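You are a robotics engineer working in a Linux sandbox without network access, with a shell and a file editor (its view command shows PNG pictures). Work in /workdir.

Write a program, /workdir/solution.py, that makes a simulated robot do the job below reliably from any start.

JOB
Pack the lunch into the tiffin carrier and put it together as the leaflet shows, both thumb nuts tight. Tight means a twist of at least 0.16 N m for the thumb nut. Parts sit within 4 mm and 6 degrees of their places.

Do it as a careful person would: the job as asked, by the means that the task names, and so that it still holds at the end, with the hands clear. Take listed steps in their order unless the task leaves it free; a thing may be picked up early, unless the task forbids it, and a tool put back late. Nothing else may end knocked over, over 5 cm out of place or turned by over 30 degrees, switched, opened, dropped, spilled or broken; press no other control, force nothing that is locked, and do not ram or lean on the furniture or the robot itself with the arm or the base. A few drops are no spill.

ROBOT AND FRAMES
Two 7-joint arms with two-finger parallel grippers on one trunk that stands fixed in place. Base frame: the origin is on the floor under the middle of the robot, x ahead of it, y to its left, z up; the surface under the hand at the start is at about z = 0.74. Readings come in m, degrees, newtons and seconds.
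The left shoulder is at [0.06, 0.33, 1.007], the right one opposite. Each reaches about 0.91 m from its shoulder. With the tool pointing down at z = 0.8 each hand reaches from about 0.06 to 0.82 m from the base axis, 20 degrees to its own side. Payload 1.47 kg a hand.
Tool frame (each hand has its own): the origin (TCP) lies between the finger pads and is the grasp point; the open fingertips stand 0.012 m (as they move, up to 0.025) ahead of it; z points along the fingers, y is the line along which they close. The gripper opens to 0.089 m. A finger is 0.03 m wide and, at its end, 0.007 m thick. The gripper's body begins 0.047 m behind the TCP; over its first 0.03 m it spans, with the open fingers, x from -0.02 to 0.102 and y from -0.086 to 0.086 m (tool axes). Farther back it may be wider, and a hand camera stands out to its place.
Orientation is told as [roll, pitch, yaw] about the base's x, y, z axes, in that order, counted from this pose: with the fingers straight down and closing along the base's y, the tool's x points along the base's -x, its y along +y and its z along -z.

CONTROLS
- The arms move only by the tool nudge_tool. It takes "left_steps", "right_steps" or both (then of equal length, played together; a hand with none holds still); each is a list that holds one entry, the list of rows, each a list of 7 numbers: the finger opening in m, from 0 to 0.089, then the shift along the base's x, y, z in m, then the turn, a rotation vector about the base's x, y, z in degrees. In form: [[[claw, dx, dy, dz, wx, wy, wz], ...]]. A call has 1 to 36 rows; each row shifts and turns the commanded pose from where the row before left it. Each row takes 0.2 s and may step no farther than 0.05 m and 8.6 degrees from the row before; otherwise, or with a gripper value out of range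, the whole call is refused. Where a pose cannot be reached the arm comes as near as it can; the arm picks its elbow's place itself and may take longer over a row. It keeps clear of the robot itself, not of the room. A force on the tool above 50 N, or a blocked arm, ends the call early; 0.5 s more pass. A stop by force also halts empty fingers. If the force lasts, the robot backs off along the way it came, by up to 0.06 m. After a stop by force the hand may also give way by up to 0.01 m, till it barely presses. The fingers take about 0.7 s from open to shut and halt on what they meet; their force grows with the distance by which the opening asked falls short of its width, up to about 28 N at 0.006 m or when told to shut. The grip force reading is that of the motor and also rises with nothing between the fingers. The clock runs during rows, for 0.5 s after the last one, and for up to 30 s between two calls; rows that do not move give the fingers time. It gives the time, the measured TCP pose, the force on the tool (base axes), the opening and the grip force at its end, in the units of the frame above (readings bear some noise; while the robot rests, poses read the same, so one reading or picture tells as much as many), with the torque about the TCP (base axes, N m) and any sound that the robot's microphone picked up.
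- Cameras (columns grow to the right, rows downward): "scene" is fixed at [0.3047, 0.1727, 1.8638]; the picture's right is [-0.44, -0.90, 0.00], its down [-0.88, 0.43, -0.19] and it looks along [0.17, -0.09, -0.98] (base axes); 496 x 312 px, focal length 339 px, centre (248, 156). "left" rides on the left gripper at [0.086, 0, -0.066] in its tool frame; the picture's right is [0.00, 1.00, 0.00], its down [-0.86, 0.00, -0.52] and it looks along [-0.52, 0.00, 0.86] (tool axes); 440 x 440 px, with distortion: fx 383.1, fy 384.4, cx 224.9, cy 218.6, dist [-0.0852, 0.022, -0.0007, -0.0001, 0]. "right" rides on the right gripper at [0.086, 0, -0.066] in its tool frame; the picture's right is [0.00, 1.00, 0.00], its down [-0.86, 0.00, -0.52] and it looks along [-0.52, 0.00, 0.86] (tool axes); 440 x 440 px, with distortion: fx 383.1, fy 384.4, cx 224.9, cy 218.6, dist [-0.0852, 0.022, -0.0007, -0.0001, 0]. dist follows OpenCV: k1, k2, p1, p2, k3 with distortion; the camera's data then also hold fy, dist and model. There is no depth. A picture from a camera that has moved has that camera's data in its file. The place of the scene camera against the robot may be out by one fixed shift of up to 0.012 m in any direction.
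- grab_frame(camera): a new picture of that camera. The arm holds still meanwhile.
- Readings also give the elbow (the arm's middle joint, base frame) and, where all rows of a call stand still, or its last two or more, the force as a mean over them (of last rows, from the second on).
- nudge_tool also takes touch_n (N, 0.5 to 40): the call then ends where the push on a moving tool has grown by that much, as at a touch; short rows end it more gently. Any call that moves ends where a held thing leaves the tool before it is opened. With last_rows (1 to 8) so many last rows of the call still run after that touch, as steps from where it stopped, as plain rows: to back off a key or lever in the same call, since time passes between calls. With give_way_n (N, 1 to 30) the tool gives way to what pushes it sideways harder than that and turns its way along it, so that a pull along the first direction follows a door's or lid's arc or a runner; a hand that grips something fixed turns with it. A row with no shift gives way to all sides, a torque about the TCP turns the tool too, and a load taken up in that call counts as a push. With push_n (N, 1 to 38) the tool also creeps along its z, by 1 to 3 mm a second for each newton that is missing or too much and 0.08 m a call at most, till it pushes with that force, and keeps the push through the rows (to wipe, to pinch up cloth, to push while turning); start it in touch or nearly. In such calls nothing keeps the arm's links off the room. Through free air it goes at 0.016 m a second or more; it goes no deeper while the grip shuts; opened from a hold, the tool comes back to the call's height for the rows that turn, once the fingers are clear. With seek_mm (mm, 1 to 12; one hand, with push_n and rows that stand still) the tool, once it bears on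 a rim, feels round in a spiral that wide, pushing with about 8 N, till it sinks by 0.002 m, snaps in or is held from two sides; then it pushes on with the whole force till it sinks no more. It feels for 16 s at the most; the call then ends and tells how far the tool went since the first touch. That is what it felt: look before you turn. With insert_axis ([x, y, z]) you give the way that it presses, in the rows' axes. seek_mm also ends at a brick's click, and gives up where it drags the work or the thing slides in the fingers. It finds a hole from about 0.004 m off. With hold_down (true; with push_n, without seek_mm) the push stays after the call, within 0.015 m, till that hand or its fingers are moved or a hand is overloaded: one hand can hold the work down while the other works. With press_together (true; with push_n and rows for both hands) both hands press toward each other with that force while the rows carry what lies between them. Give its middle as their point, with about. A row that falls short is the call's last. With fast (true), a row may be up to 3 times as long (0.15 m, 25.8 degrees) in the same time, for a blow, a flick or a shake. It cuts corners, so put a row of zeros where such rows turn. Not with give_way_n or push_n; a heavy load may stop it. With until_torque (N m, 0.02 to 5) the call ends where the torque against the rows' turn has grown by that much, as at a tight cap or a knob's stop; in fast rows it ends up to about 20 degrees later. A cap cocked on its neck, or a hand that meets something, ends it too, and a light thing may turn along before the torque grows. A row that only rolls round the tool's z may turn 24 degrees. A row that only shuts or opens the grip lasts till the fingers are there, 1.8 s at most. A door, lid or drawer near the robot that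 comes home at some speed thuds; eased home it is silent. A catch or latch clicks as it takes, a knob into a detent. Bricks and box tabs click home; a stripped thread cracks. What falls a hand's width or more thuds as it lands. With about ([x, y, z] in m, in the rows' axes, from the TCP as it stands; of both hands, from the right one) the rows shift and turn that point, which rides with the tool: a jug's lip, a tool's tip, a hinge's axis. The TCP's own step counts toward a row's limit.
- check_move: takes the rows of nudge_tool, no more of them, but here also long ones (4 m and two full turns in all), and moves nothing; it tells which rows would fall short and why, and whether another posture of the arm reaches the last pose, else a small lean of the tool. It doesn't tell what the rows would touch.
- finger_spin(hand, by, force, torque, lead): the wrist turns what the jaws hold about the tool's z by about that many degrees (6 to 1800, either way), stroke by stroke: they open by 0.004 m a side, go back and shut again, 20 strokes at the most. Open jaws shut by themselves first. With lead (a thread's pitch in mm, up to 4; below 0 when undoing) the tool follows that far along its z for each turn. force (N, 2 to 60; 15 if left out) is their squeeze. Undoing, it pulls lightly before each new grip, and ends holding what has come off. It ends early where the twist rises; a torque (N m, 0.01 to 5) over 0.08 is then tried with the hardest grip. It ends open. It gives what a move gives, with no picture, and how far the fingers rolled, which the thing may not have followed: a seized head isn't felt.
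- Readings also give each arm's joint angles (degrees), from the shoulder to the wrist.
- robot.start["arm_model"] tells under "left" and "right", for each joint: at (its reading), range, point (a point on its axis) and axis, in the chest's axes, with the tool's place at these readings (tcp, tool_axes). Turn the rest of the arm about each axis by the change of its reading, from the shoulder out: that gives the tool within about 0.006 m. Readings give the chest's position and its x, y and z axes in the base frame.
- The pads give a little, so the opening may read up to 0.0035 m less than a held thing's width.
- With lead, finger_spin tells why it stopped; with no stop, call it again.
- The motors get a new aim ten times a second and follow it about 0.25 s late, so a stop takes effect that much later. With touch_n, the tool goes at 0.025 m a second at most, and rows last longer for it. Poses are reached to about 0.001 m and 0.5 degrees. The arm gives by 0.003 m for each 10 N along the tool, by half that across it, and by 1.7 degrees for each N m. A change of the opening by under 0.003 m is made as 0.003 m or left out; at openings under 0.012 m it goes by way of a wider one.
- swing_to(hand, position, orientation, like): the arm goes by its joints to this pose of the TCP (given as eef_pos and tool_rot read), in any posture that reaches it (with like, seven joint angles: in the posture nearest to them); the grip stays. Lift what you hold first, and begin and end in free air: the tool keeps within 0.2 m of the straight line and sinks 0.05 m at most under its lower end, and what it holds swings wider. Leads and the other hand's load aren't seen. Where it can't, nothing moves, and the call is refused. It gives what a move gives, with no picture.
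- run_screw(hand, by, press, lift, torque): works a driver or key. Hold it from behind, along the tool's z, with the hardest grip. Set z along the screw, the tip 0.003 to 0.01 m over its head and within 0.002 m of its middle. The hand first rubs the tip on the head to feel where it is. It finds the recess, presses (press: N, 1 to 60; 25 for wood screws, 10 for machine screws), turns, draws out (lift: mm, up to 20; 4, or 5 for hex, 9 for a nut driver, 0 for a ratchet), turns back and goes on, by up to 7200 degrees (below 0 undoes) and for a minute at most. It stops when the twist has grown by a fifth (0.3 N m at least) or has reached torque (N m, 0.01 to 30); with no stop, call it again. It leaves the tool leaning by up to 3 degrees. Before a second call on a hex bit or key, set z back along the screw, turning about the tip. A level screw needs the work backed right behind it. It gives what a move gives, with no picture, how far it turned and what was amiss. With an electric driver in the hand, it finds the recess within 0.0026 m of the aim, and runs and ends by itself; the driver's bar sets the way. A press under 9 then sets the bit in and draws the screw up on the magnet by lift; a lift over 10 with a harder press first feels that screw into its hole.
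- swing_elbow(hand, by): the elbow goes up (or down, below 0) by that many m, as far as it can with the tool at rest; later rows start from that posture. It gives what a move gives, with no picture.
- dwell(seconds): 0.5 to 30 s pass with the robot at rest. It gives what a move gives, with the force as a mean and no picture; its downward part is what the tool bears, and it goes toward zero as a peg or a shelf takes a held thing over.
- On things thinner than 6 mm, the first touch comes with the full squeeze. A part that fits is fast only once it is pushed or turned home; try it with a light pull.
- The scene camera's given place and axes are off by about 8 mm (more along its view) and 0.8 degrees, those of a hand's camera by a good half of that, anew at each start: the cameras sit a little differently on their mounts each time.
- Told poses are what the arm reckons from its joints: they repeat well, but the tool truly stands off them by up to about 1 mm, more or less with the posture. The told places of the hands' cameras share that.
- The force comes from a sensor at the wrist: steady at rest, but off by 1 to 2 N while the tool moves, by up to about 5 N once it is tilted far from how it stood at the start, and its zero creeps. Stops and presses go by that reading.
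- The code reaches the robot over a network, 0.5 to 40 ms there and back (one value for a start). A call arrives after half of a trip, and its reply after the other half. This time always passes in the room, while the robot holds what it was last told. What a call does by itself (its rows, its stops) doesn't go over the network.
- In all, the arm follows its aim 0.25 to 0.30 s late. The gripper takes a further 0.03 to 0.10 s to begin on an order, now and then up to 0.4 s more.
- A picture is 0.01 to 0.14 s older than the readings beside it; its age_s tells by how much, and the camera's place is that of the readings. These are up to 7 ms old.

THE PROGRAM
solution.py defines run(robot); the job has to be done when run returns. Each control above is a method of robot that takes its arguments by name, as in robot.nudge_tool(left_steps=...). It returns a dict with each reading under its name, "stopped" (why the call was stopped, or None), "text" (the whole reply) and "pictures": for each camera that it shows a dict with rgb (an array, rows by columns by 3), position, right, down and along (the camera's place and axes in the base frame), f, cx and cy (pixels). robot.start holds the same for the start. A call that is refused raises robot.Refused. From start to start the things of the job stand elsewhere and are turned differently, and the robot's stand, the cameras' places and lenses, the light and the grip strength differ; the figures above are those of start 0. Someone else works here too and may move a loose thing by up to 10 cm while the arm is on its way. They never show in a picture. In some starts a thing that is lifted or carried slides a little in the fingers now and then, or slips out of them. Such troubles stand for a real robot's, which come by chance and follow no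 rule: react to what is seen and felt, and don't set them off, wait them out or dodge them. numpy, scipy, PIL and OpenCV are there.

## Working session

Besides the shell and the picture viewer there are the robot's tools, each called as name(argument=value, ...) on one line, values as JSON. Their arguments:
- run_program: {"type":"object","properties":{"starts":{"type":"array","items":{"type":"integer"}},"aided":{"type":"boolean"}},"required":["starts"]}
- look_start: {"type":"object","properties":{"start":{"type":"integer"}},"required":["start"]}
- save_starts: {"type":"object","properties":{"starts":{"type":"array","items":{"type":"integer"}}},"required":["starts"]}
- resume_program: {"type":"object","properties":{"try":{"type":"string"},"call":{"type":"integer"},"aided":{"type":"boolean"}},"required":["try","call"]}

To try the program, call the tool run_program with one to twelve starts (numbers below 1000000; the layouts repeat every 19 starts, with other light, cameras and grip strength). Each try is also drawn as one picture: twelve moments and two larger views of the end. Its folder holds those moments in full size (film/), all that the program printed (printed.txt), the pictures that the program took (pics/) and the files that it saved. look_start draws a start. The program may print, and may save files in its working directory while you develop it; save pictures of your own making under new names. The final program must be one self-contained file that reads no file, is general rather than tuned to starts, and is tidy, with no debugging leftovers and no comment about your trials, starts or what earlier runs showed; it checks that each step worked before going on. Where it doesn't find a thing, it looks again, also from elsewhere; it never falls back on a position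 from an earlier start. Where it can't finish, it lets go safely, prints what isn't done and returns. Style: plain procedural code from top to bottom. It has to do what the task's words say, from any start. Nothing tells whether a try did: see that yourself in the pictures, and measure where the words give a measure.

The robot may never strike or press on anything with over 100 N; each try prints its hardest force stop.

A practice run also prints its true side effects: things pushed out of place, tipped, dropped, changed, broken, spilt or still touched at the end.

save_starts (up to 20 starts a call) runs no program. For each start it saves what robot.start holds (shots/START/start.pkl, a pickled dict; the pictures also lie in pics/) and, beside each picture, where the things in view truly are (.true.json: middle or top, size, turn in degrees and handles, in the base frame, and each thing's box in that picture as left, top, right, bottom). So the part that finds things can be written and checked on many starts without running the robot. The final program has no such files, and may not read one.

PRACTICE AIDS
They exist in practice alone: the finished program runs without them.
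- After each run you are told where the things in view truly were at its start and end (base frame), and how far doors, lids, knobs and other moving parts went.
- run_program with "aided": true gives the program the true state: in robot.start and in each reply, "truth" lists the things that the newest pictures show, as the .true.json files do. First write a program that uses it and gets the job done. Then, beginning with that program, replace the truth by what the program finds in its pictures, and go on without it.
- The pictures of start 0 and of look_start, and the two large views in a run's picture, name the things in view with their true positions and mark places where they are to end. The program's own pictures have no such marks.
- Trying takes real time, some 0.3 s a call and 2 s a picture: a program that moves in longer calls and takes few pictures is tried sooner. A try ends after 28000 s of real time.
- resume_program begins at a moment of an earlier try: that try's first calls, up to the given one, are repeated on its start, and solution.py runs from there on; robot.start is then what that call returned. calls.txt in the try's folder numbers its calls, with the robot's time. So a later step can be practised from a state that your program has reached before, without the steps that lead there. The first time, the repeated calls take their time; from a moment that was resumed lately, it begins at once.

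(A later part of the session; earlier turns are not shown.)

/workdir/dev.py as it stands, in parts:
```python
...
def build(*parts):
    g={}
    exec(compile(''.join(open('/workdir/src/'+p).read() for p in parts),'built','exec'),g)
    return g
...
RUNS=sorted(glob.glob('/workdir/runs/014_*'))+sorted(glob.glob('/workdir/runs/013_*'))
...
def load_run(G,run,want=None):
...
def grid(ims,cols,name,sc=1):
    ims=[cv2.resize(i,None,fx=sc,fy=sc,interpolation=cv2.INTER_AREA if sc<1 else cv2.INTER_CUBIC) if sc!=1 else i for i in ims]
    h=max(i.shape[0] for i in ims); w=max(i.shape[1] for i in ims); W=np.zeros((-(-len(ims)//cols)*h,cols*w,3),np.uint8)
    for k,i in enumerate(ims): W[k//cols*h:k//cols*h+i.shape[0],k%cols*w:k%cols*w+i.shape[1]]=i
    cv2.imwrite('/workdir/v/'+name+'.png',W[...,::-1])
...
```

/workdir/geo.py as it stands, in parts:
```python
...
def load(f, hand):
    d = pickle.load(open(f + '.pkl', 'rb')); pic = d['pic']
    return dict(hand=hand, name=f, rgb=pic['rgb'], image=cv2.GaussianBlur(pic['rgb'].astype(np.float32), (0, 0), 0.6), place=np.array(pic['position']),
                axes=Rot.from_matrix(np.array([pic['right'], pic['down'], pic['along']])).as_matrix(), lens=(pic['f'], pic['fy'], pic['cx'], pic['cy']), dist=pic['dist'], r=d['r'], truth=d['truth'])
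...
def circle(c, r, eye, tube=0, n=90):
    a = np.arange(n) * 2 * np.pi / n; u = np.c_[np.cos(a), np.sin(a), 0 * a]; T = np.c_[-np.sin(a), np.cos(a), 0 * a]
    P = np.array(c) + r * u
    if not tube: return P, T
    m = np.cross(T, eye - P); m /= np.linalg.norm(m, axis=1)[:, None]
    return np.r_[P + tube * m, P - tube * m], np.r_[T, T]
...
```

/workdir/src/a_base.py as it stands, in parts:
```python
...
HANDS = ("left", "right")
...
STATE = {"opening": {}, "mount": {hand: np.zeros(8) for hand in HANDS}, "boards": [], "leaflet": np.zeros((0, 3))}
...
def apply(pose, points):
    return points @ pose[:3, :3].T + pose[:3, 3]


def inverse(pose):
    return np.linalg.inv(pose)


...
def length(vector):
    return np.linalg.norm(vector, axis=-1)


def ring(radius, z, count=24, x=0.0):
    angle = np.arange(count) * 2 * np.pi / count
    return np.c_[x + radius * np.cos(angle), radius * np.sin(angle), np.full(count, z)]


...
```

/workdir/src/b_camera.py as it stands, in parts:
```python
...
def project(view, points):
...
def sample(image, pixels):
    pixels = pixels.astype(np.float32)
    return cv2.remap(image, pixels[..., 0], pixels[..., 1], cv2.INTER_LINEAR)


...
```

```bash
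cd /workdir && cat src/z_collect.py dev.py t_cal.py lay.py
```

```text
import pickle
NAMES={'tiffin frame':'frame','green tier':'green tier','yellow tier':'yellow tier','pink tier':'pink tier','sticky rice parcel':'parcel','dressing pot':'red pot','peanut pot':'blue pot','noodle salad helping':'noodles','tiffin lid':'lid','carrying handle':'handle','thumb nut':'nut'}
LOG=[]; BOARDS={}
def absorb(truth):
    for t in truth or []:
        if 'size' not in t: continue
        c=np.array(t['centre']); P=shift(c[0],c[1],c[2]-t['size'][2]/2)@turn(z=t['yaw'])
        if t['name'] in NAMES:
            n=NAMES[t['name']]
            if n in('parcel','nut'):
                have=[k for k in PLACES if k.startswith(n)]
                near=[k for k in have if length(PLACES[k][:2,3]-c[:2])<0.02]
                n=near[0] if near else (n+' %d'%(len(have)+1) if len(have)<2 else min(have,key=lambda k:length(PLACES[k][:2,3]-c[:2])))
            PLACES[n]=P
        elif 'board' in t['name']:
            BOARDS[t['name']]=(P,np.array(t['size'][:2])); STATE['boards']=list(BOARDS.values())
        elif 'leaflet' in t['name']:
            STATE['leaflet']=apply(P,np.array([[x,-0.0965+0.193*k,0.265*k] for x in np.linspace(-.21,.21,22) for k in np.linspace(0,1,17)]))
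def shot(hand,tag):
    play(hand,[np.zeros(6)])
    r=STATE['robot'].grab_frame(camera=hand); absorb(r.get('truth'))
    pic=dict(r['pictures'][hand]); cv2.imwrite('d%03d.png'%len(LOG),pic.pop('rgb')[...,::-1])
    LOG.append(dict(tag=tag,hand=hand,pic=pic,tool=tool_pose(hand),gap=gap(hand),truth=r.get('truth'),joints=STATE['reading'][hand+'_joint angles']))
    pickle.dump(LOG,open('log.pkl','wb'))
def run(robot):
    STATE['robot']=robot; STATE['reading']=robot.start; absorb(robot.start.get('truth'))
    for h in HANDS: set_opening(h,IDLE_OPENING)
    for h in HANDS: park(h)
    for h,ys in (('left',(0.5,0.31,0.12)),('right',(0.04,-0.13,-0.3))):
        for x,lean,order in ((0.52,18,ys),(0.72,26,ys[::-1])):
            for y in order:
                head=heading_of(np.array([x,y,0])-SHOULDER[h])
                T=tool((x,y,1.17),head,lean)@shift(*-CAMERA)
                try: travel(h,T); shot(h,'survey')
                except Setback as e: print('survey',h,x,y,e)
    for h,name,z in (('left','yellow tier',0.05),('right','lid',0.009)):
        try:
            for T in view_poses(h,apply(PLACES[name],np.array([0,0,z])),8,(0.18,0.36),(-10,5,20,35)):
                travel(h,T); shot(h,'cal '+name)
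        except Setback as e: print('cal',h,e)
    for h in HANDS:
        try:
            for T in view_poses(h,apply(PLACES['frame'],np.array([0,0,0.11])),4,(0.29,),(-15,0,15)):
                travel(h,T); shot(h,'rods')
        except Setback as e: print('rods',h,e)
    for name in sorted(PLACES,key=lambda n:-PLACES[n][1,3]):
        if name=='frame': continue
        h=min(HANDS,key=lambda h:length(SHOULDER[h]-PLACES[name][:3,3]))
        top=SHAPES[kind_of(name)][:,2].max()
        try:
            for T in view_poses(h,apply(PLACES[name],np.array([0,0,top])),2):
                travel(h,T); shot(h,'look '+name)
            if 'tier' in name or name=='lid': continue
            c=apply(PLACES[name],np.array([0,0,top+0.085])); cloud=obstacles()
            opts=[tool(c,a,l) for l in (0,15,30) for a in range(0,360,30)]
            opts=[T for T in opts if reachable(h,T) and all(clearance(shift(z=d)@T,0.06,cloud)>0.02 for d in (0,0.05,0.1)) and abs(posture(h,T)[0][6])<130]
            if opts: travel(h,opts[0]); shot(h,'hover '+name)
        except Setback as e: print('look',name,h,e)
    for h in HANDS: park(h)
    print(len(LOG),'pictures')
import pickle,glob,sys,os,time
def build(*parts):
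    g={}
    exec(compile(''.join(open('/workdir/src/'+p).read() for p in parts),'built','exec'),g)
    return g
import numpy as np, cv2
RUNS=sorted(glob.glob('/workdir/runs/014_*'))+sorted(glob.glob('/workdir/runs/013_*'))
NAMES={'tiffin frame':'frame','green tier':'green tier','yellow tier':'yellow tier','pink tier':'pink tier','sticky rice parcel':'parcel','dressing pot':'red pot','peanut pot':'blue pot','noodle salad helping':'noodles','tiffin lid':'lid','carrying handle':'handle','thumb nut':'nut'}
def load_run(G,run,want=None):
    L=pickle.load(open(run+'/log.pkl','rb')); V=[]; T={}
    for i,l in enumerate(L):
        for t in l['truth'] or []:
            if 'size' in t:
                n=NAMES.get(t['name'],t['name'])
                if not any(k[0]==n and np.linalg.norm(np.subtract(k[1],t['centre']))<0.01 for k in T): T[(n,tuple(t['centre']))]=t
        if want and not any(l['tag'].startswith(w) for w in want): continue
        shot=dict(l['pic']); shot['rgb']=cv2.imread(run+'/d%03d.png'%i)[...,::-1].copy()
        v=G['make_view'](l['hand'],shot,l['tool'],l['gap']); v['tag']=l['tag']; v['i']=i; v['truth']=l['truth']; V.append(v)
    truth=[dict(t,name=k[0],pose=G['shift'](t['centre'][0],t['centre'][1],t['centre'][2]-t['size'][2]/2)@G['turn'](z=t['yaw'])) for k,t in T.items()]
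    return V,truth
def grid(ims,cols,name,sc=1):
    ims=[cv2.resize(i,None,fx=sc,fy=sc,interpolation=cv2.INTER_AREA if sc<1 else cv2.INTER_CUBIC) if sc!=1 else i for i in ims]
    h=max(i.shape[0] for i in ims); w=max(i.shape[1] for i in ims); W=np.zeros((-(-len(ims)//cols)*h,cols*w,3),np.uint8)
    for k,i in enumerate(ims): W[k//cols*h:k//cols*h+i.shape[0],k%cols*w:k%cols*w+i.shape[1]]=i
    cv2.imwrite('/workdir/v/'+name+'.png',W[...,::-1])
def crop(G,v,c,half,size=110,pts=None,label=None,img=None):
    uv=G['project'](v,np.array([c]))[0]; d=np.linalg.norm(v['camera'][:3,3]-c); r=half*384/d; k=size/2/r
    M=np.array([[k,0,size/2-k*uv[0]],[0,k,size/2-k*uv[1]]]); im=cv2.warpAffine(v['rgb'] if img is None else img,M,(size,size),flags=cv2.INTER_CUBIC)
    if pts is not None:
        for p in G['project'](v,pts)*k+M[:,2]:
            if 0<=p[0]<size-.5 and 0<=p[1]<size-.5: im[int(p[1]+.5),int(p[0]+.5)]=(255,0,255)
    if label: cv2.putText(im,label,(2,10),0,0.35,(0,255,255),1)
    return im
from dev import *
G=build('a_base.py','b_camera.py','c_edges.py'); globals().update(G)
M={}
for run in RUNS:
    for h in HANDS: STATE['mount'][h]=np.zeros(8)
    V,T=load_run(G,run,['cal','survey','look yellow','look lid'])
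    for h,n,E in (('left','yellow tier',RIM),('right','lid',EDGES['lid'])):
        t=[t for t in T if t['name']==n][0]; vs=[v for v in V if v['hand']==h and len(visible_edges(v,t['pose'],E)[0])>0.7*len(E)]; t0=time.time()
        P=shift(0.003,-0.003,0)@t['pose']; P[2,3]=round(P[2,3],2)
        if t['tilt']>2: P=fit_edges(vs,P,E,np.array([.01,.01,.001,5,5,0]),(12,8,6,4))
        fit_mount(h,vs[::2],P,E); ma=STATE['mount'][h].copy(); fit_mount(h,vs[1::2],P,E); mb=STATE['mount'][h].copy(); sc=fit_mount(h,vs,P,E); d=STATE['dbg']; P=varied(P,d[:6])
        print(run[-7:],h[0],len(vs),((P-t['pose'])[:3,3]*1000).round(1),'tilt %.1f'%tilt_of(P),(STATE['mount'][h]*np.r_[[1000]*3,[1]*5]).round(2),'sc %.2f'%sc,'half',((ma-mb)[:3]*1000).round(1))
    M[run]=dict(STATE['mount'])
pickle.dump(M,open('mounts.pkl','wb'))
import json,glob,numpy as np,cv2
def things(s):
    seen={}
    for f in glob.glob(f'shots/{s}/pics/*.true.json'):
        for t in json.load(open(f))['things']: seen[(t['name'],tuple(t['centre']))]=t
    return list(seen.values())
if __name__=='__main__':
    col={'tiffin frame':(90,90,90),'green tier':(60,200,60),'yellow tier':(0,210,230),'pink tier':(180,140,255),'sticky rice parcel':(0,110,0),'dressing pot':(0,0,255),'peanut pot':(255,0,0),'noodle salad helping':(60,150,200),'tiffin lid':(150,200,200),'carrying handle':(20,60,130),'thumb nut':(0,0,0),'lunch board':(200,200,200),'tier board':(200,200,200),'tiffin leaflet':(255,200,120)}
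    ims=[]
    for s in range(19):
        k=290; im=np.full((250,380,3),255,np.uint8); px=lambda p:(int((0.72-p[1])*k),int((1.02-p[0])*k))
        for sh in ((0.06,0.33),(0.06,-0.33)): cv2.circle(im,px(sh),int(0.66*k),(220,200,255),1)
        T=sorted(things(s),key=lambda t:-t['size'][0]*t['size'][1])
        for t in T:
            c=np.array(t['centre'][:2]); a=np.radians(t['yaw']); u=np.array([np.cos(a),np.sin(a)]); v=np.array([-u[1],u[0]]); w,h=t['size'][0]/2,t['size'][1]/2
            C=col.get(t['name'],(255,0,255))
            if any(n in t['name'] for n in('frame',' tier','lid','pot','nut')):
                cv2.circle(im,px(c),int(h*k),C,-1); cv2.line(im,px(c-u*w),px(c+u*w),C,3)
            else: cv2.fillPoly(im,[np.array([px(c+i*u*w+j*v*h) for i,j in((1,1),(1,-1),(-1,-1),(-1,1))])],C)
            if t['tilt']>2: cv2.putText(im,str(int(t['tilt'])),px(c),0,0.4,(255,0,255),1)
        cv2.putText(im,str(s),(4,16),0,0.6,(0,0,0),2); cv2.rectangle(im,(0,0),(379,249),0); ims.append(im)
        f=[t for t in T if 'frame' in t['name']][0]['centre']
        print(s,f[:2],'dL %.2f dR %.2f'%(np.hypot(f[0]-.06,f[1]-.33),np.hypot(f[0]-.06,f[1]+.33)),[(t['centre'][:2],t['yaw']) for t in T if 'board' in t['name'] or 'leaf' in t['name']])
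    ims.append(ims[0]*0)
    cv2.imwrite('v/lay.png',np.vstack([np.hstack(ims[i:i+4]) for i in range(0,20,4)]))
```

View /workdir/v/lay.png

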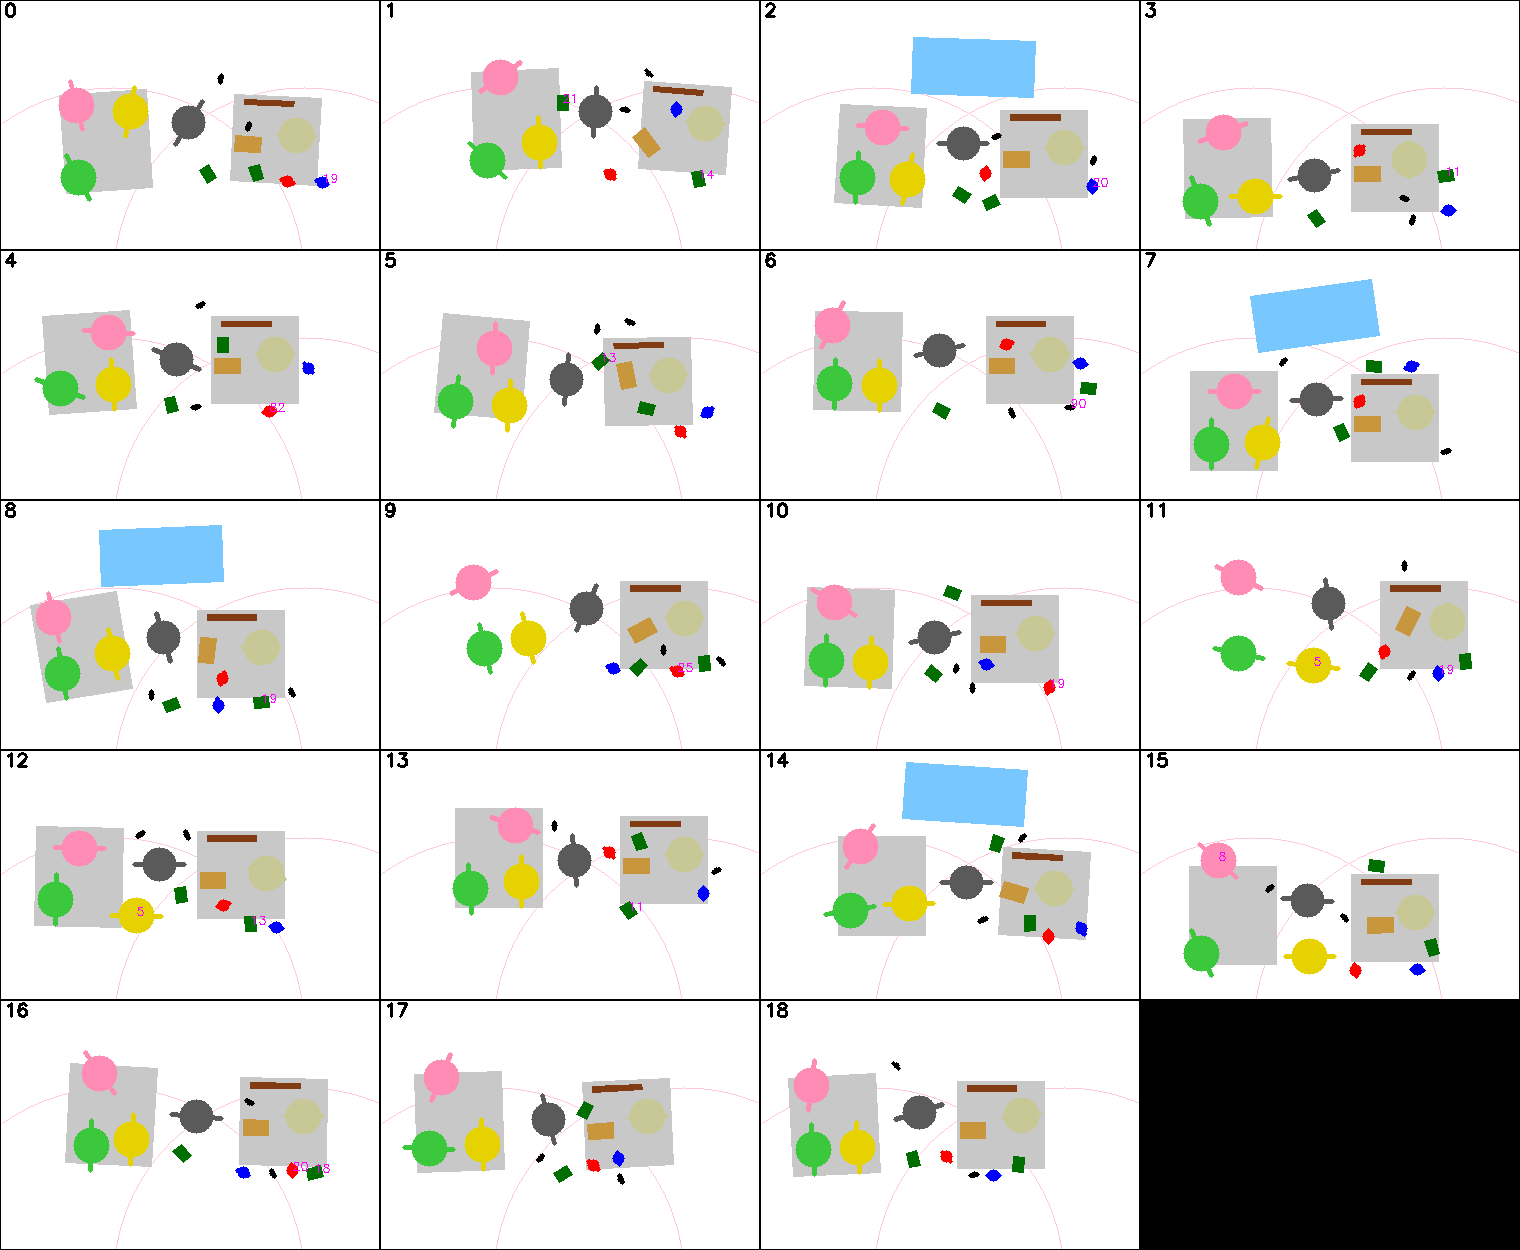

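View /workdir/start0/pics/000_scene.png

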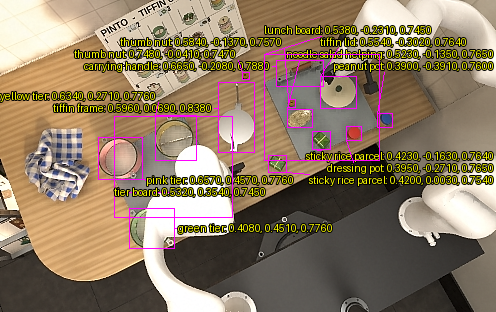

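```bash
cd /workdir && cat > t_sv.py <<'E'
from dev import *
G=build('a_base.py','b_camera.py','c_edges.py'); globals().update(G)
run=[r for r in RUNS if r.endswith('start'+sys.argv[1])][0]
V,T=load_run(G,run,['survey'])
grid([v['rgb'] for v in V],4,'sv',0.85)
E
python t_sv.py 12; cat test_assembly.py | head -150
```

```text
import numpy as np, pickle, cv2
from scipy.spatial.transform import Rotation as Rot
R0 = np.diag([-1., 1., -1.])
CAM = np.array([0.086, 0, -0.066])
S = {}
def note(r):
    S['r'] = r
    return r
def pos(h): return np.array(S['r'][h + '_eef_pos'], float)
def rot(h): return Rot.from_euler('xyz', S['r'][h + '_tool_rot'], degrees=True).as_matrix() @ R0
def ori(yaw, pitch=0, roll=0):
    return Rot.from_euler('xyz', [roll, pitch, yaw], degrees=True).as_matrix() @ R0
def rows_to(p0, Ra, p1, Rb, g, step=0.04, ang=8.0):
    d = np.array(p1) - p0
    w = Rot.from_matrix(Rb @ Ra.T).as_rotvec(degrees=True)
    n = int(max(1, np.ceil(np.linalg.norm(d) / step), np.ceil(np.linalg.norm(w) / ang)))
    return [[g, *(d / n), *(w / n)] for _ in range(n)]
def nudge(h, rows, **k):
    for i in range(0, len(rows), 36):
        r = note(S['robot'].nudge_tool(**{h + '_steps': [[list(map(float, x)) for x in rows[i:i + 36]]]}, **k))
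    return r
def go(h, p, R=None, g=None, step=0.04, **k):
    if g is not None: S['g' + h] = g
    R = rot(h) if R is None else R
    r = nudge(h, rows_to(pos(h), rot(h), p, R, S.get('g' + h, 0.089), step), **k)
    e = np.linalg.norm(pos(h) - p)
    if r['stopped'] or e > 0.003: print('go', h, np.round(p, 4), 'err', round(e, 4), r['stopped'], r[h + '_joint angles'])
    return r
def snap(h, name):
    r = S['robot'].grab_frame(camera=h)
    pic = r['pictures'][h]
    pickle.dump(dict(pic=pic, r=S['r'] and {k: v for k, v in S['r'].items() if k != 'pictures'}, truth=r.get('truth')), open(name + '.pkl', 'wb'))
    cv2.imwrite(name + '.png', pic['rgb'][..., ::-1])
    return r
def look_at(h, target, dist, yaw=0, elev=90):
    """camera looks at target; elev 90 = straight down"""
    R = ori(yaw, pitch=elev - 58.9)
    along = R @ np.array([-0.516, 0, 0.857])
    return np.array(target) - along * dist - R @ CAM, R
def thing(name, truth):
    return [t for t in truth if t['name'] == name]
SH = dict(left=np.array([0.06, 0.33, 1.007]), right=np.array([0.06, -0.33, 1.007]))
SG = dict(left=-1, right=1)
def guess(h, p, R):
    z = R[:, 2]; d = np.array(p) - 0.247 * z - SH[h]
    az = np.arctan2(d[1], d[0]); out = np.array([np.cos(az), np.sin(az), 0])
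    u = out - z * (out @ z); u /= np.linalg.norm(u)
    w = d - 0.076 * u; L = np.linalg.norm(w)
    bend = np.arccos(np.clip((L * L - 0.2977 ** 2 - 0.3512 ** 2) / (2 * 0.2977 * 0.3512), -1, 1))
    q2 = np.arctan2(np.hypot(w[0], w[1]), w[2]) - np.arctan2(0.3512 * np.sin(bend), 0.2977 + 0.3512 * np.cos(bend)) - np.radians(10.16)
    q4 = bend + np.radians(22.93)
    q6 = np.arctan2(z @ out, z[2]) % (2 * np.pi) - q2 - q4
    q7 = SG[h] * np.arctan2(np.cross(u, R[:, 0]) @ z, u @ R[:, 0])
    return np.degrees([SG[h] * az, q2, 0, q4, 0, q6, q7]), L
def swing(h, p, R):
    q, L = guess(h, p, R); t = S['r']['time_s']
    e = Rot.from_matrix(R @ R0).as_euler('xyz', degrees=True)
    r = note(S['robot'].swing_to(hand=h, position=list(map(float, p)), orientation=list(map(float, e)), like=list(map(float, q))))
    print('swing', h, q.round(0), round(L, 3), '->', r[h + '_joint angles'], 'dt', round(r['time_s'] - t, 1), r['stopped'], (pos(h) - p).round(4))
    return r
def view_pose(h, target, dist, yaw=180, elev=90):
    t = np.array(target) - SH[h]; az = np.degrees(np.arctan2(t[1], t[0]))
    return look_at(h, target, dist, az + yaw, elev)
def tr(name, k=0):
    t = thing(name, S['r']['truth'])
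    return (t[k]['centre'], t[k]['yaw'], t[k]['tilt']) if t else None
def still(h, n=2, g=None):
    if g is not None: S['g' + h] = g
    return nudge(h, [[S.get('g' + h, 0.089), 0, 0, 0, 0, 0, 0]] * n)
def F(h): return S['r'][h + '_ft_force'], S['r'][h + '_moment']
def cen(name,k=0):
    t=thing(name,S['r']['truth'])[k]; return np.array(t['centre']),t['yaw']
def ax(y): a=np.radians(y); return np.array([np.cos(a),np.sin(a),0])
def Z(z): return np.array([0,0,z])
def fine(h,p,R=None):
    go(h,p,R); still(h,1)
    e=np.array(p)-pos(h)
    if np.linalg.norm(e)>0.0004: nudge(h,[[S['g'+h],*e,0,0,0],[S['g'+h]]+[0]*6])
def rep(h,tag,*names): print(tag,pos(h),'gap',S['r'][h+'_finger_gap'],S['r'][h+'_grip_force'],F(h),[[(t['centre'],t['yaw'],t['tilt']) for t in thing(n,S['r']['truth'])] for n in names],S['r']['stopped'] and S['r']['stopped'][:70])
def tier(name,level,yaw):
    h='left'; c,y=cen(name); y=y+180*round((yaw-y)/180)
    p=c+ax(y+90)*0.0595; p[2]=0.809
    swing(h,[p[0],p[1],1.02],ori(y)); still(h,1,0.022); go(h,p+Z(0.03)); fine(h,p); still(h,3,0); rep(h,'shut',name); snap(h,name[:4]+'_shut')
    go(h,[p[0],p[1],1.015]); still(h,1); rep(h,'up',name)
    c2,y2=cen(name); fc,fy=cen('tiffin frame')
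    dy=(fy-y2+90)%180-90
    if dy>10: dy-=180
    Rz=Rot.from_euler('z',dy,degrees=True).as_matrix()
    q=fc+Rz@(pos(h)-c2); q[2]=1.015
    go(h,q,Rz@rot(h)); q[2]=0.962; fine(h,q); rep(h,'above',name,'tiffin frame'); snap(h,name[:4]+'_above')
    q[2]=0.94; r=go(h,q,step=0.002,touch_n=2.5); rep(h,'on',name,'tiffin frame')
    if r['stopped']: raise SystemExit
    q[2]=0.79+level*0.05; r=go(h,q,step=0.005,touch_n=4); rep(h,'home',name,'tiffin frame'); snap(h,name[:4]+'_home')
    still(h,3,0.018); go(h,[q[0],q[1],1.0]); rep(h,'done',name,'tiffin frame'); print(thing(name,S['r']['truth']))
def parcel(k,side):
    h='right'; c,y=cen('sticky rice parcel',k); y=y+180*round((180-y)/180)
    p=c.copy(); p[2]=0.772
    swing(h,[p[0],p[1],1.0],ori(y)); still(h,1,0.07); go(h,p+Z(0.08)); still(h,1); snap(h,f'parcel{k}_pre'); fine(h,p)
    for g in (0.058,0.055,0.052,0.049): still(h,3,g); rep(h,'shut%s'%g,'sticky rice parcel')
    go(h,[p[0],p[1],1.0]); still(h,1); rep(h,'up','sticky rice parcel'); snap(h,f'parcel{k}_up')
    fc,fy=cen('green tier'); fy=fy+180*round((90-fy)/180)+(180 if side<0 else 0)
    u=ax(fy); q=fc+u*0.0285; q[2]=1.0
    R=Rot.from_rotvec(u*np.radians(6)).as_matrix()@ori(fy+180)
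    swing(h,q,R); q=q-R[:,2]*0.018; q[2]=0.81; fine(h,q); rep(h,'low','sticky rice parcel','tiffin frame'); snap(h,f'parcel{k}_low')
    q[2]=0.77; go(h,q,step=0.002,touch_n=2.5); rep(h,'down','sticky rice parcel','tiffin frame','green tier')
    still(h,3,0.057); rep(h,'open','sticky rice parcel'); q[2]=1.0; go(h,q); rep(h,'done','sticky rice parcel','tiffin frame','green tier'); snap(h,f'parcel{k}_done')

def fine(h,p,R=None):
    go(h,p,R); still(h,1); es=[]
    for _ in range(3):
        e=np.array(p)-pos(h); es.append((e*1000).round(1))
        if np.linalg.norm(e)<0.0003: break
        nudge(h,[[S['g'+h],*e,0,0,0],[S['g'+h]]+[0]*6])
    print('fine',*es)
def dz(h,d,step=0.04,**k):
    n=int(np.ceil(abs(d)/step)); return nudge(h,[[S['g'+h],0,0,d/n,0,0,0]]*n,**k)
def see(): S['robot'].grab_frame(camera='scene'); still('right',1)
def pot(name,side):
    h='right'; c,y=cen(name); p=c+Z(0.025)
    swing(h,[p[0],p[1],1.0],ori(180)); still(h,1,0.06); go(h,p+Z(0.08)); still(h,1); snap(h,name[:3]+'_pre'); fine(h,p)
    for g in (0.043,0.040,0.037): still(h,3,g); rep(h,'shut%s'%g,name)
    go(h,[p[0],p[1],1.0]); still(h,1); snap(h,name[:3]+'_up')
    fc,fy=cen('yellow tier'); fy=fy+180*round((90-fy)/180)+(180 if side<0 else 0)
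    q=fc+ax(fy)*0.028; q[2]=1.0
    swing(h,q,ori(fy+180)); q[2]=0.86; fine(h,q)
    dz(h,-0.03,0.002,touch_n=2.5); rep(h,'down',name,'yellow tier')
    still(h,3,0.048); dz(h,0.16); rep(h,'done',name); snap(h,name[:3]+'_done')
def simple(name,up,g0,gs,zlow,travel,yaw,push=3):
    h='right'; c,y=cen(name); p=c+Z(up); y=y+180*round((yaw-y)/180)
    swing(h,[p[0],p[1],1.03],ori(y)); still(h,1,g0); go(h,p+Z(0.08)); still(h,1); snap(h,name[-4:]+'_pre'); fine(h,p)
    for g in gs: still(h,3,g); rep(h,'shut%s'%g,name)
    go(h,[p[0],p[1],1.03]); still(h,1); snap(h,name[-4:]+'_up'); rep(h,'up',name)
    fc,fy=cen('tiffin frame'); fy=fy+180*round((yaw-fy)/180)
    off=pos(h)-cen(name)[0]
    q=fc.copy(); q[2]=1.03
    go(h,q,ori(fy)); q[2]=zlow; fine(h,q);  snap(h,name[-4:]+'_low'); rep(h,'low',name)
    dz(h,-travel,0.002,touch_n=push); rep(h,'down',name,'tiffin frame')
    dz(h,-0.004,0.001,touch_n=10); rep(h,'pressed',name,'tiffin frame')
    still(h,3,g0); dz(h,0.06); rep(h,'done',name); print(thing(name,S['r']['truth'])); snap(h,name[-4:]+'_done')
def run(robot):
    S['robot'] = robot; note(robot.start); see()
    tier('yellow tier',1,180)
    swing('left',[0.4,0.42,1.02],ori(180)); see()
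    pot('dressing pot',1); see(); pot('peanut pot',-1)
    swing('right', [0.42,-0.25,1.0], ori(195)); see()
    tier('pink tier',2,90)
    swing('left',[0.4,0.42,1.02],ori(180)); see()
    simple('noodle salad helping',0.014,0.075,(0.056,0.053,0.05,0.047),0.91,0.04,270); see()
    simple('tiffin lid',0.024,0.04,(0,),0.945,0.03,270); see()
    simple('carrying handle',0.044,0.04,(0,),1.025,0.07,270)
```

View /workdir/v/sv.png

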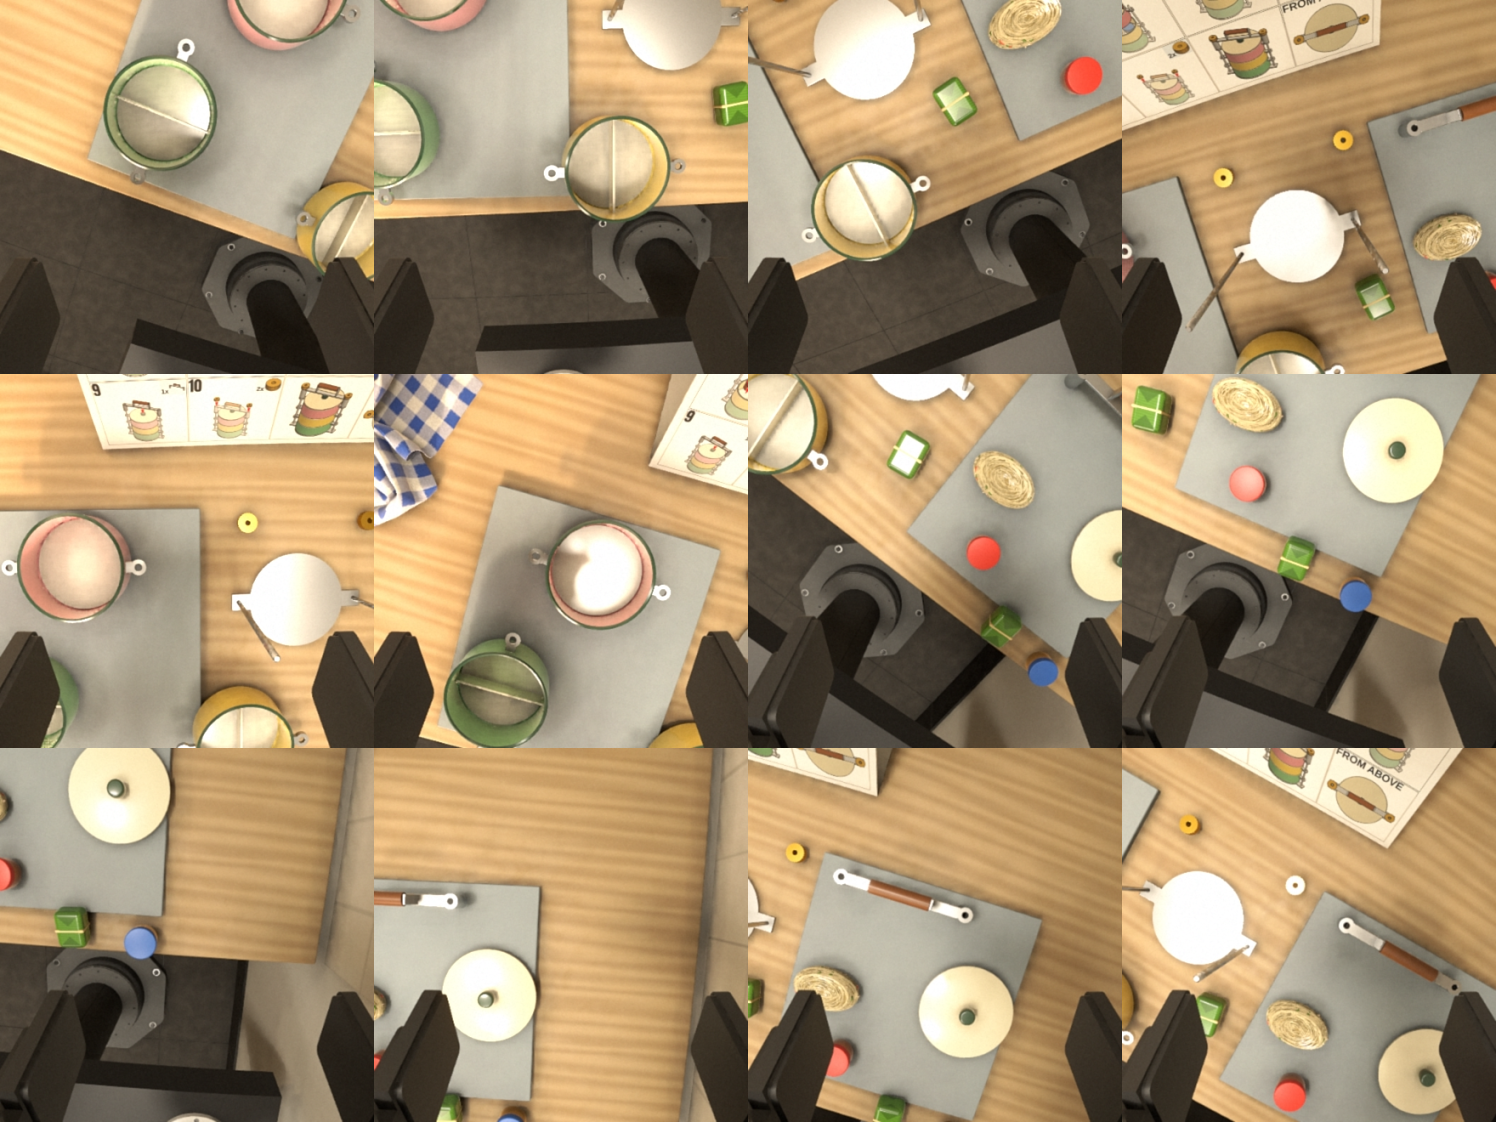

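```bash
cd /workdir && cat > t_col.py <<'E'
from dev import *
G=build('a_base.py','b_camera.py','c_edges.py'); globals().update(G)
M=pickle.load(open('mounts.pkl','rb'))
S={}
def disc(r,z,sx=1): return np.vstack([ring(r*k,z,int(24*k)+4)*(sx,1,1) for k in(.3,.6,.8,1)])
PTS={'red pot':disc(.017,.031),'blue pot':disc(.017,.031),'parcel':np.array([[x,y,.024] for x in(-.015,-.008,.008,.015) for y in(-.021,-.012,.012,.021)]),'noodles':disc(.02,.027,1.6),
 'lid':np.vstack([ring(r,.012) for r in(.03,.045,.055)]),'handle':np.array([[x,y,.0686] for x in np.linspace(-.028,.028,12) for y in(-.003,0,.003)]),'nut':ring(.008,.014),'frame':disc(.05,.005),
 'green tier':0,'yellow tier':0,'pink tier':0,'lunch board':np.array([[-.14,y,.01] for y in np.linspace(-.14,.14,20)]+[[y,-.14,.01] for y in np.linspace(-.14,.14,20)])}
for run in RUNS:
    STATE['mount']=M[run]; V,T=load_run(G,run,['survey','look','hover'])
    print(run[-7:],len(T),end=' ')
    for h in HANDS:
        px=np.vstack([v['rgb'][v['free']>0][::23] for v in V if v['hand']==h and v['tag']=='survey']).astype(float)+1
        w=px[(px[:,0]>1.08*px[:,1])&(px[:,1]>1.15*px[:,2])&(px[:,1]>70)&(px[:,0]<252)]; wood=np.median(w,0); print(h[0],wood,np.round(len(w)/len(px),2),end=' ')
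        for v in V:
            if v['hand']!=h: continue
            im=v['image']*(np.array([198,160,112])/wood).astype(np.float32)
            if v['tag']=='survey': S.setdefault('wood',[]).append(w[np.random.randint(len(w),size=100)]*np.array([198,160,112])/wood)
            for t in T:
                if t['name'] not in PTS or t['tilt']>3: continue
                p=PTS[t['name']]
                if 'tier' in t['name']:
                    c=apply(inverse(t['pose']),v['camera'][:3,3]); p=ring(.0595,.033,48); n=p*(1,1,0)/.0595; d=(c-p)/length(c-p)[:,None]; p=p[np.abs((n*d).sum(1))>0.3]
                    if not len(p): continue
                uv=project(v,apply(t['pose'],p)); uv=uv[sample(v['free'],uv[None])[0]>0]
                if len(uv): S.setdefault(t['name'],[]).append(sample(im,uv[None])[0])
    print()
ims=[]
for n,c in S.items():
    c=np.vstack(c)+4; u=np.log(c[:,0]/c[:,1]); w=np.log(c[:,2]/c[:,1]); print('%-12s'%n,'u',np.percentile(u,[2,10,50,90,98]).round(2),'v',np.percentile(w,[2,10,50,90,98]).round(2),'G',np.percentile(c[:,1],[2,10,50,90,98]).round(0))
    im=np.full((240,300,3),255,np.uint8)
    for k in np.arange(-2,2.1,.5): cv2.line(im,(int(120+k*100),0),(int(120+k*100),240),(0,0,0) if k==0 else (200,200,200)); cv2.line(im,(0,int(80-k*80)),(300,int(80-k*80)),(0,0,0) if k==0 else (200,200,200))
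    for a,b,col in zip(u,w,c): cv2.circle(im,(int(120+a*100),int(80-b*80)),1,tuple(map(int,np.minimum(col*0.85,255))),-1)
    cv2.putText(im,n,(4,234),0,.5,(0,0,0)); ims.append(im)
grid(ims,5,'col')
E
python t_col.py
```

```text
_start0 16 l [208. 165. 116.] 0.44 r [198. 156. 111.] 0.55 
_start1 16 l [196. 152. 105.] 0.51 r [187. 152. 110.] 0.5 
start12 16 l [201. 162. 110.] 0.43 r [198. 159. 108.] 0.54 
start15 16 l [206. 164. 106.] 0.56 r [155. 138.  98.] 0.47 
start23 16 l [222. 175. 123.] 0.41 r [199. 157. 108.] 0.49 
start25 16 l [215. 184. 138.] 0.38 r [194. 163. 119.] 0.45 
_start3 16 l [182. 150. 109.] 0.5 r [166. 140. 101.] 0.55 
_start8 16 l [187. 162. 126.] 0.41 r [158. 132.  98.] 0.52 
_start9 16 l [200. 164. 121.] 0.43 r [164. 148. 115.] 0.41 
start11 16 l [217. 186. 137.] 0.35 r [185. 154. 110.] 0.48 
_start4 16 l [210. 169. 119.] 0.43 r [178. 144. 104.] 0.51 
_start6 16 l [215. 172. 125.] 0.4 r [205. 167. 123.] 0.43 
wood         u [0.08 0.14 0.21 0.24 0.27] v [-0.45 -0.39 -0.35 -0.25 -0.15] G [ 86. 122. 164. 193. 213.]
green tier   u [-0.21 -0.19 -0.14 -0.06 -0.02] v [-0.53 -0.48 -0.4  -0.32 -0.27] G [ 84.  98. 130. 164. 186.]
yellow tier  u [0.13 0.16 0.2  0.26 0.29] v [-0.88 -0.83 -0.62 -0.46 -0.39] G [100. 113. 146. 176. 200.]
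pink tier    u [0.25 0.29 0.36 0.46 0.52] v [-0.24 -0.18 -0.15 -0.1  -0.07] G [ 89. 103. 138. 169. 185.]
frame        u [-0.02 -0.01  0.05  0.08  0.11] v [-0.17 -0.14 -0.09 -0.    0.03] G [125. 147. 229. 268. 289.]
parcel       u [-0.36 -0.33 -0.26 -0.13 -0.02] v [-1.14 -1.06 -0.86 -0.44 -0.18] G [ 86. 104. 141. 186. 237.]
noodles      u [0.04 0.1  0.14 0.17 0.18] v [-0.44 -0.39 -0.34 -0.25 -0.13] G [113. 142. 191. 227. 251.]
lunch board  u [-0.12  0.    0.02  0.04  0.41] v [-0.5  -0.11 -0.08 -0.05 -0.04] G [ 83. 128. 176. 200. 216.]
nut          u [-0.02  0.02  0.3   0.36  0.38] v [-1.36 -1.27 -1.12 -0.29 -0.04] G [ 86. 107. 158. 262. 280.]
red pot      u [0.41 0.59 0.92 1.17 1.22] v [-0.32 -0.28 -0.18 -0.12 -0.1 ] G [ 57.  66. 102. 146. 175.]
lid          u [-0.02  0.01  0.08  0.11  0.12] v [-0.28 -0.26 -0.22 -0.12 -0.02] G [167. 189. 241. 273. 298.]
handle       u [0.25 0.31 0.46 0.51 0.52] v [-0.6  -0.56 -0.46 -0.25 -0.2 ] G [ 56.  67.  95. 140. 164.]
blue pot     u [-0.46 -0.44 -0.35 -0.16 -0.1 ] v [0.21 0.29 0.43 0.47 0.49] G [ 83.  97. 125. 167. 187.]
```

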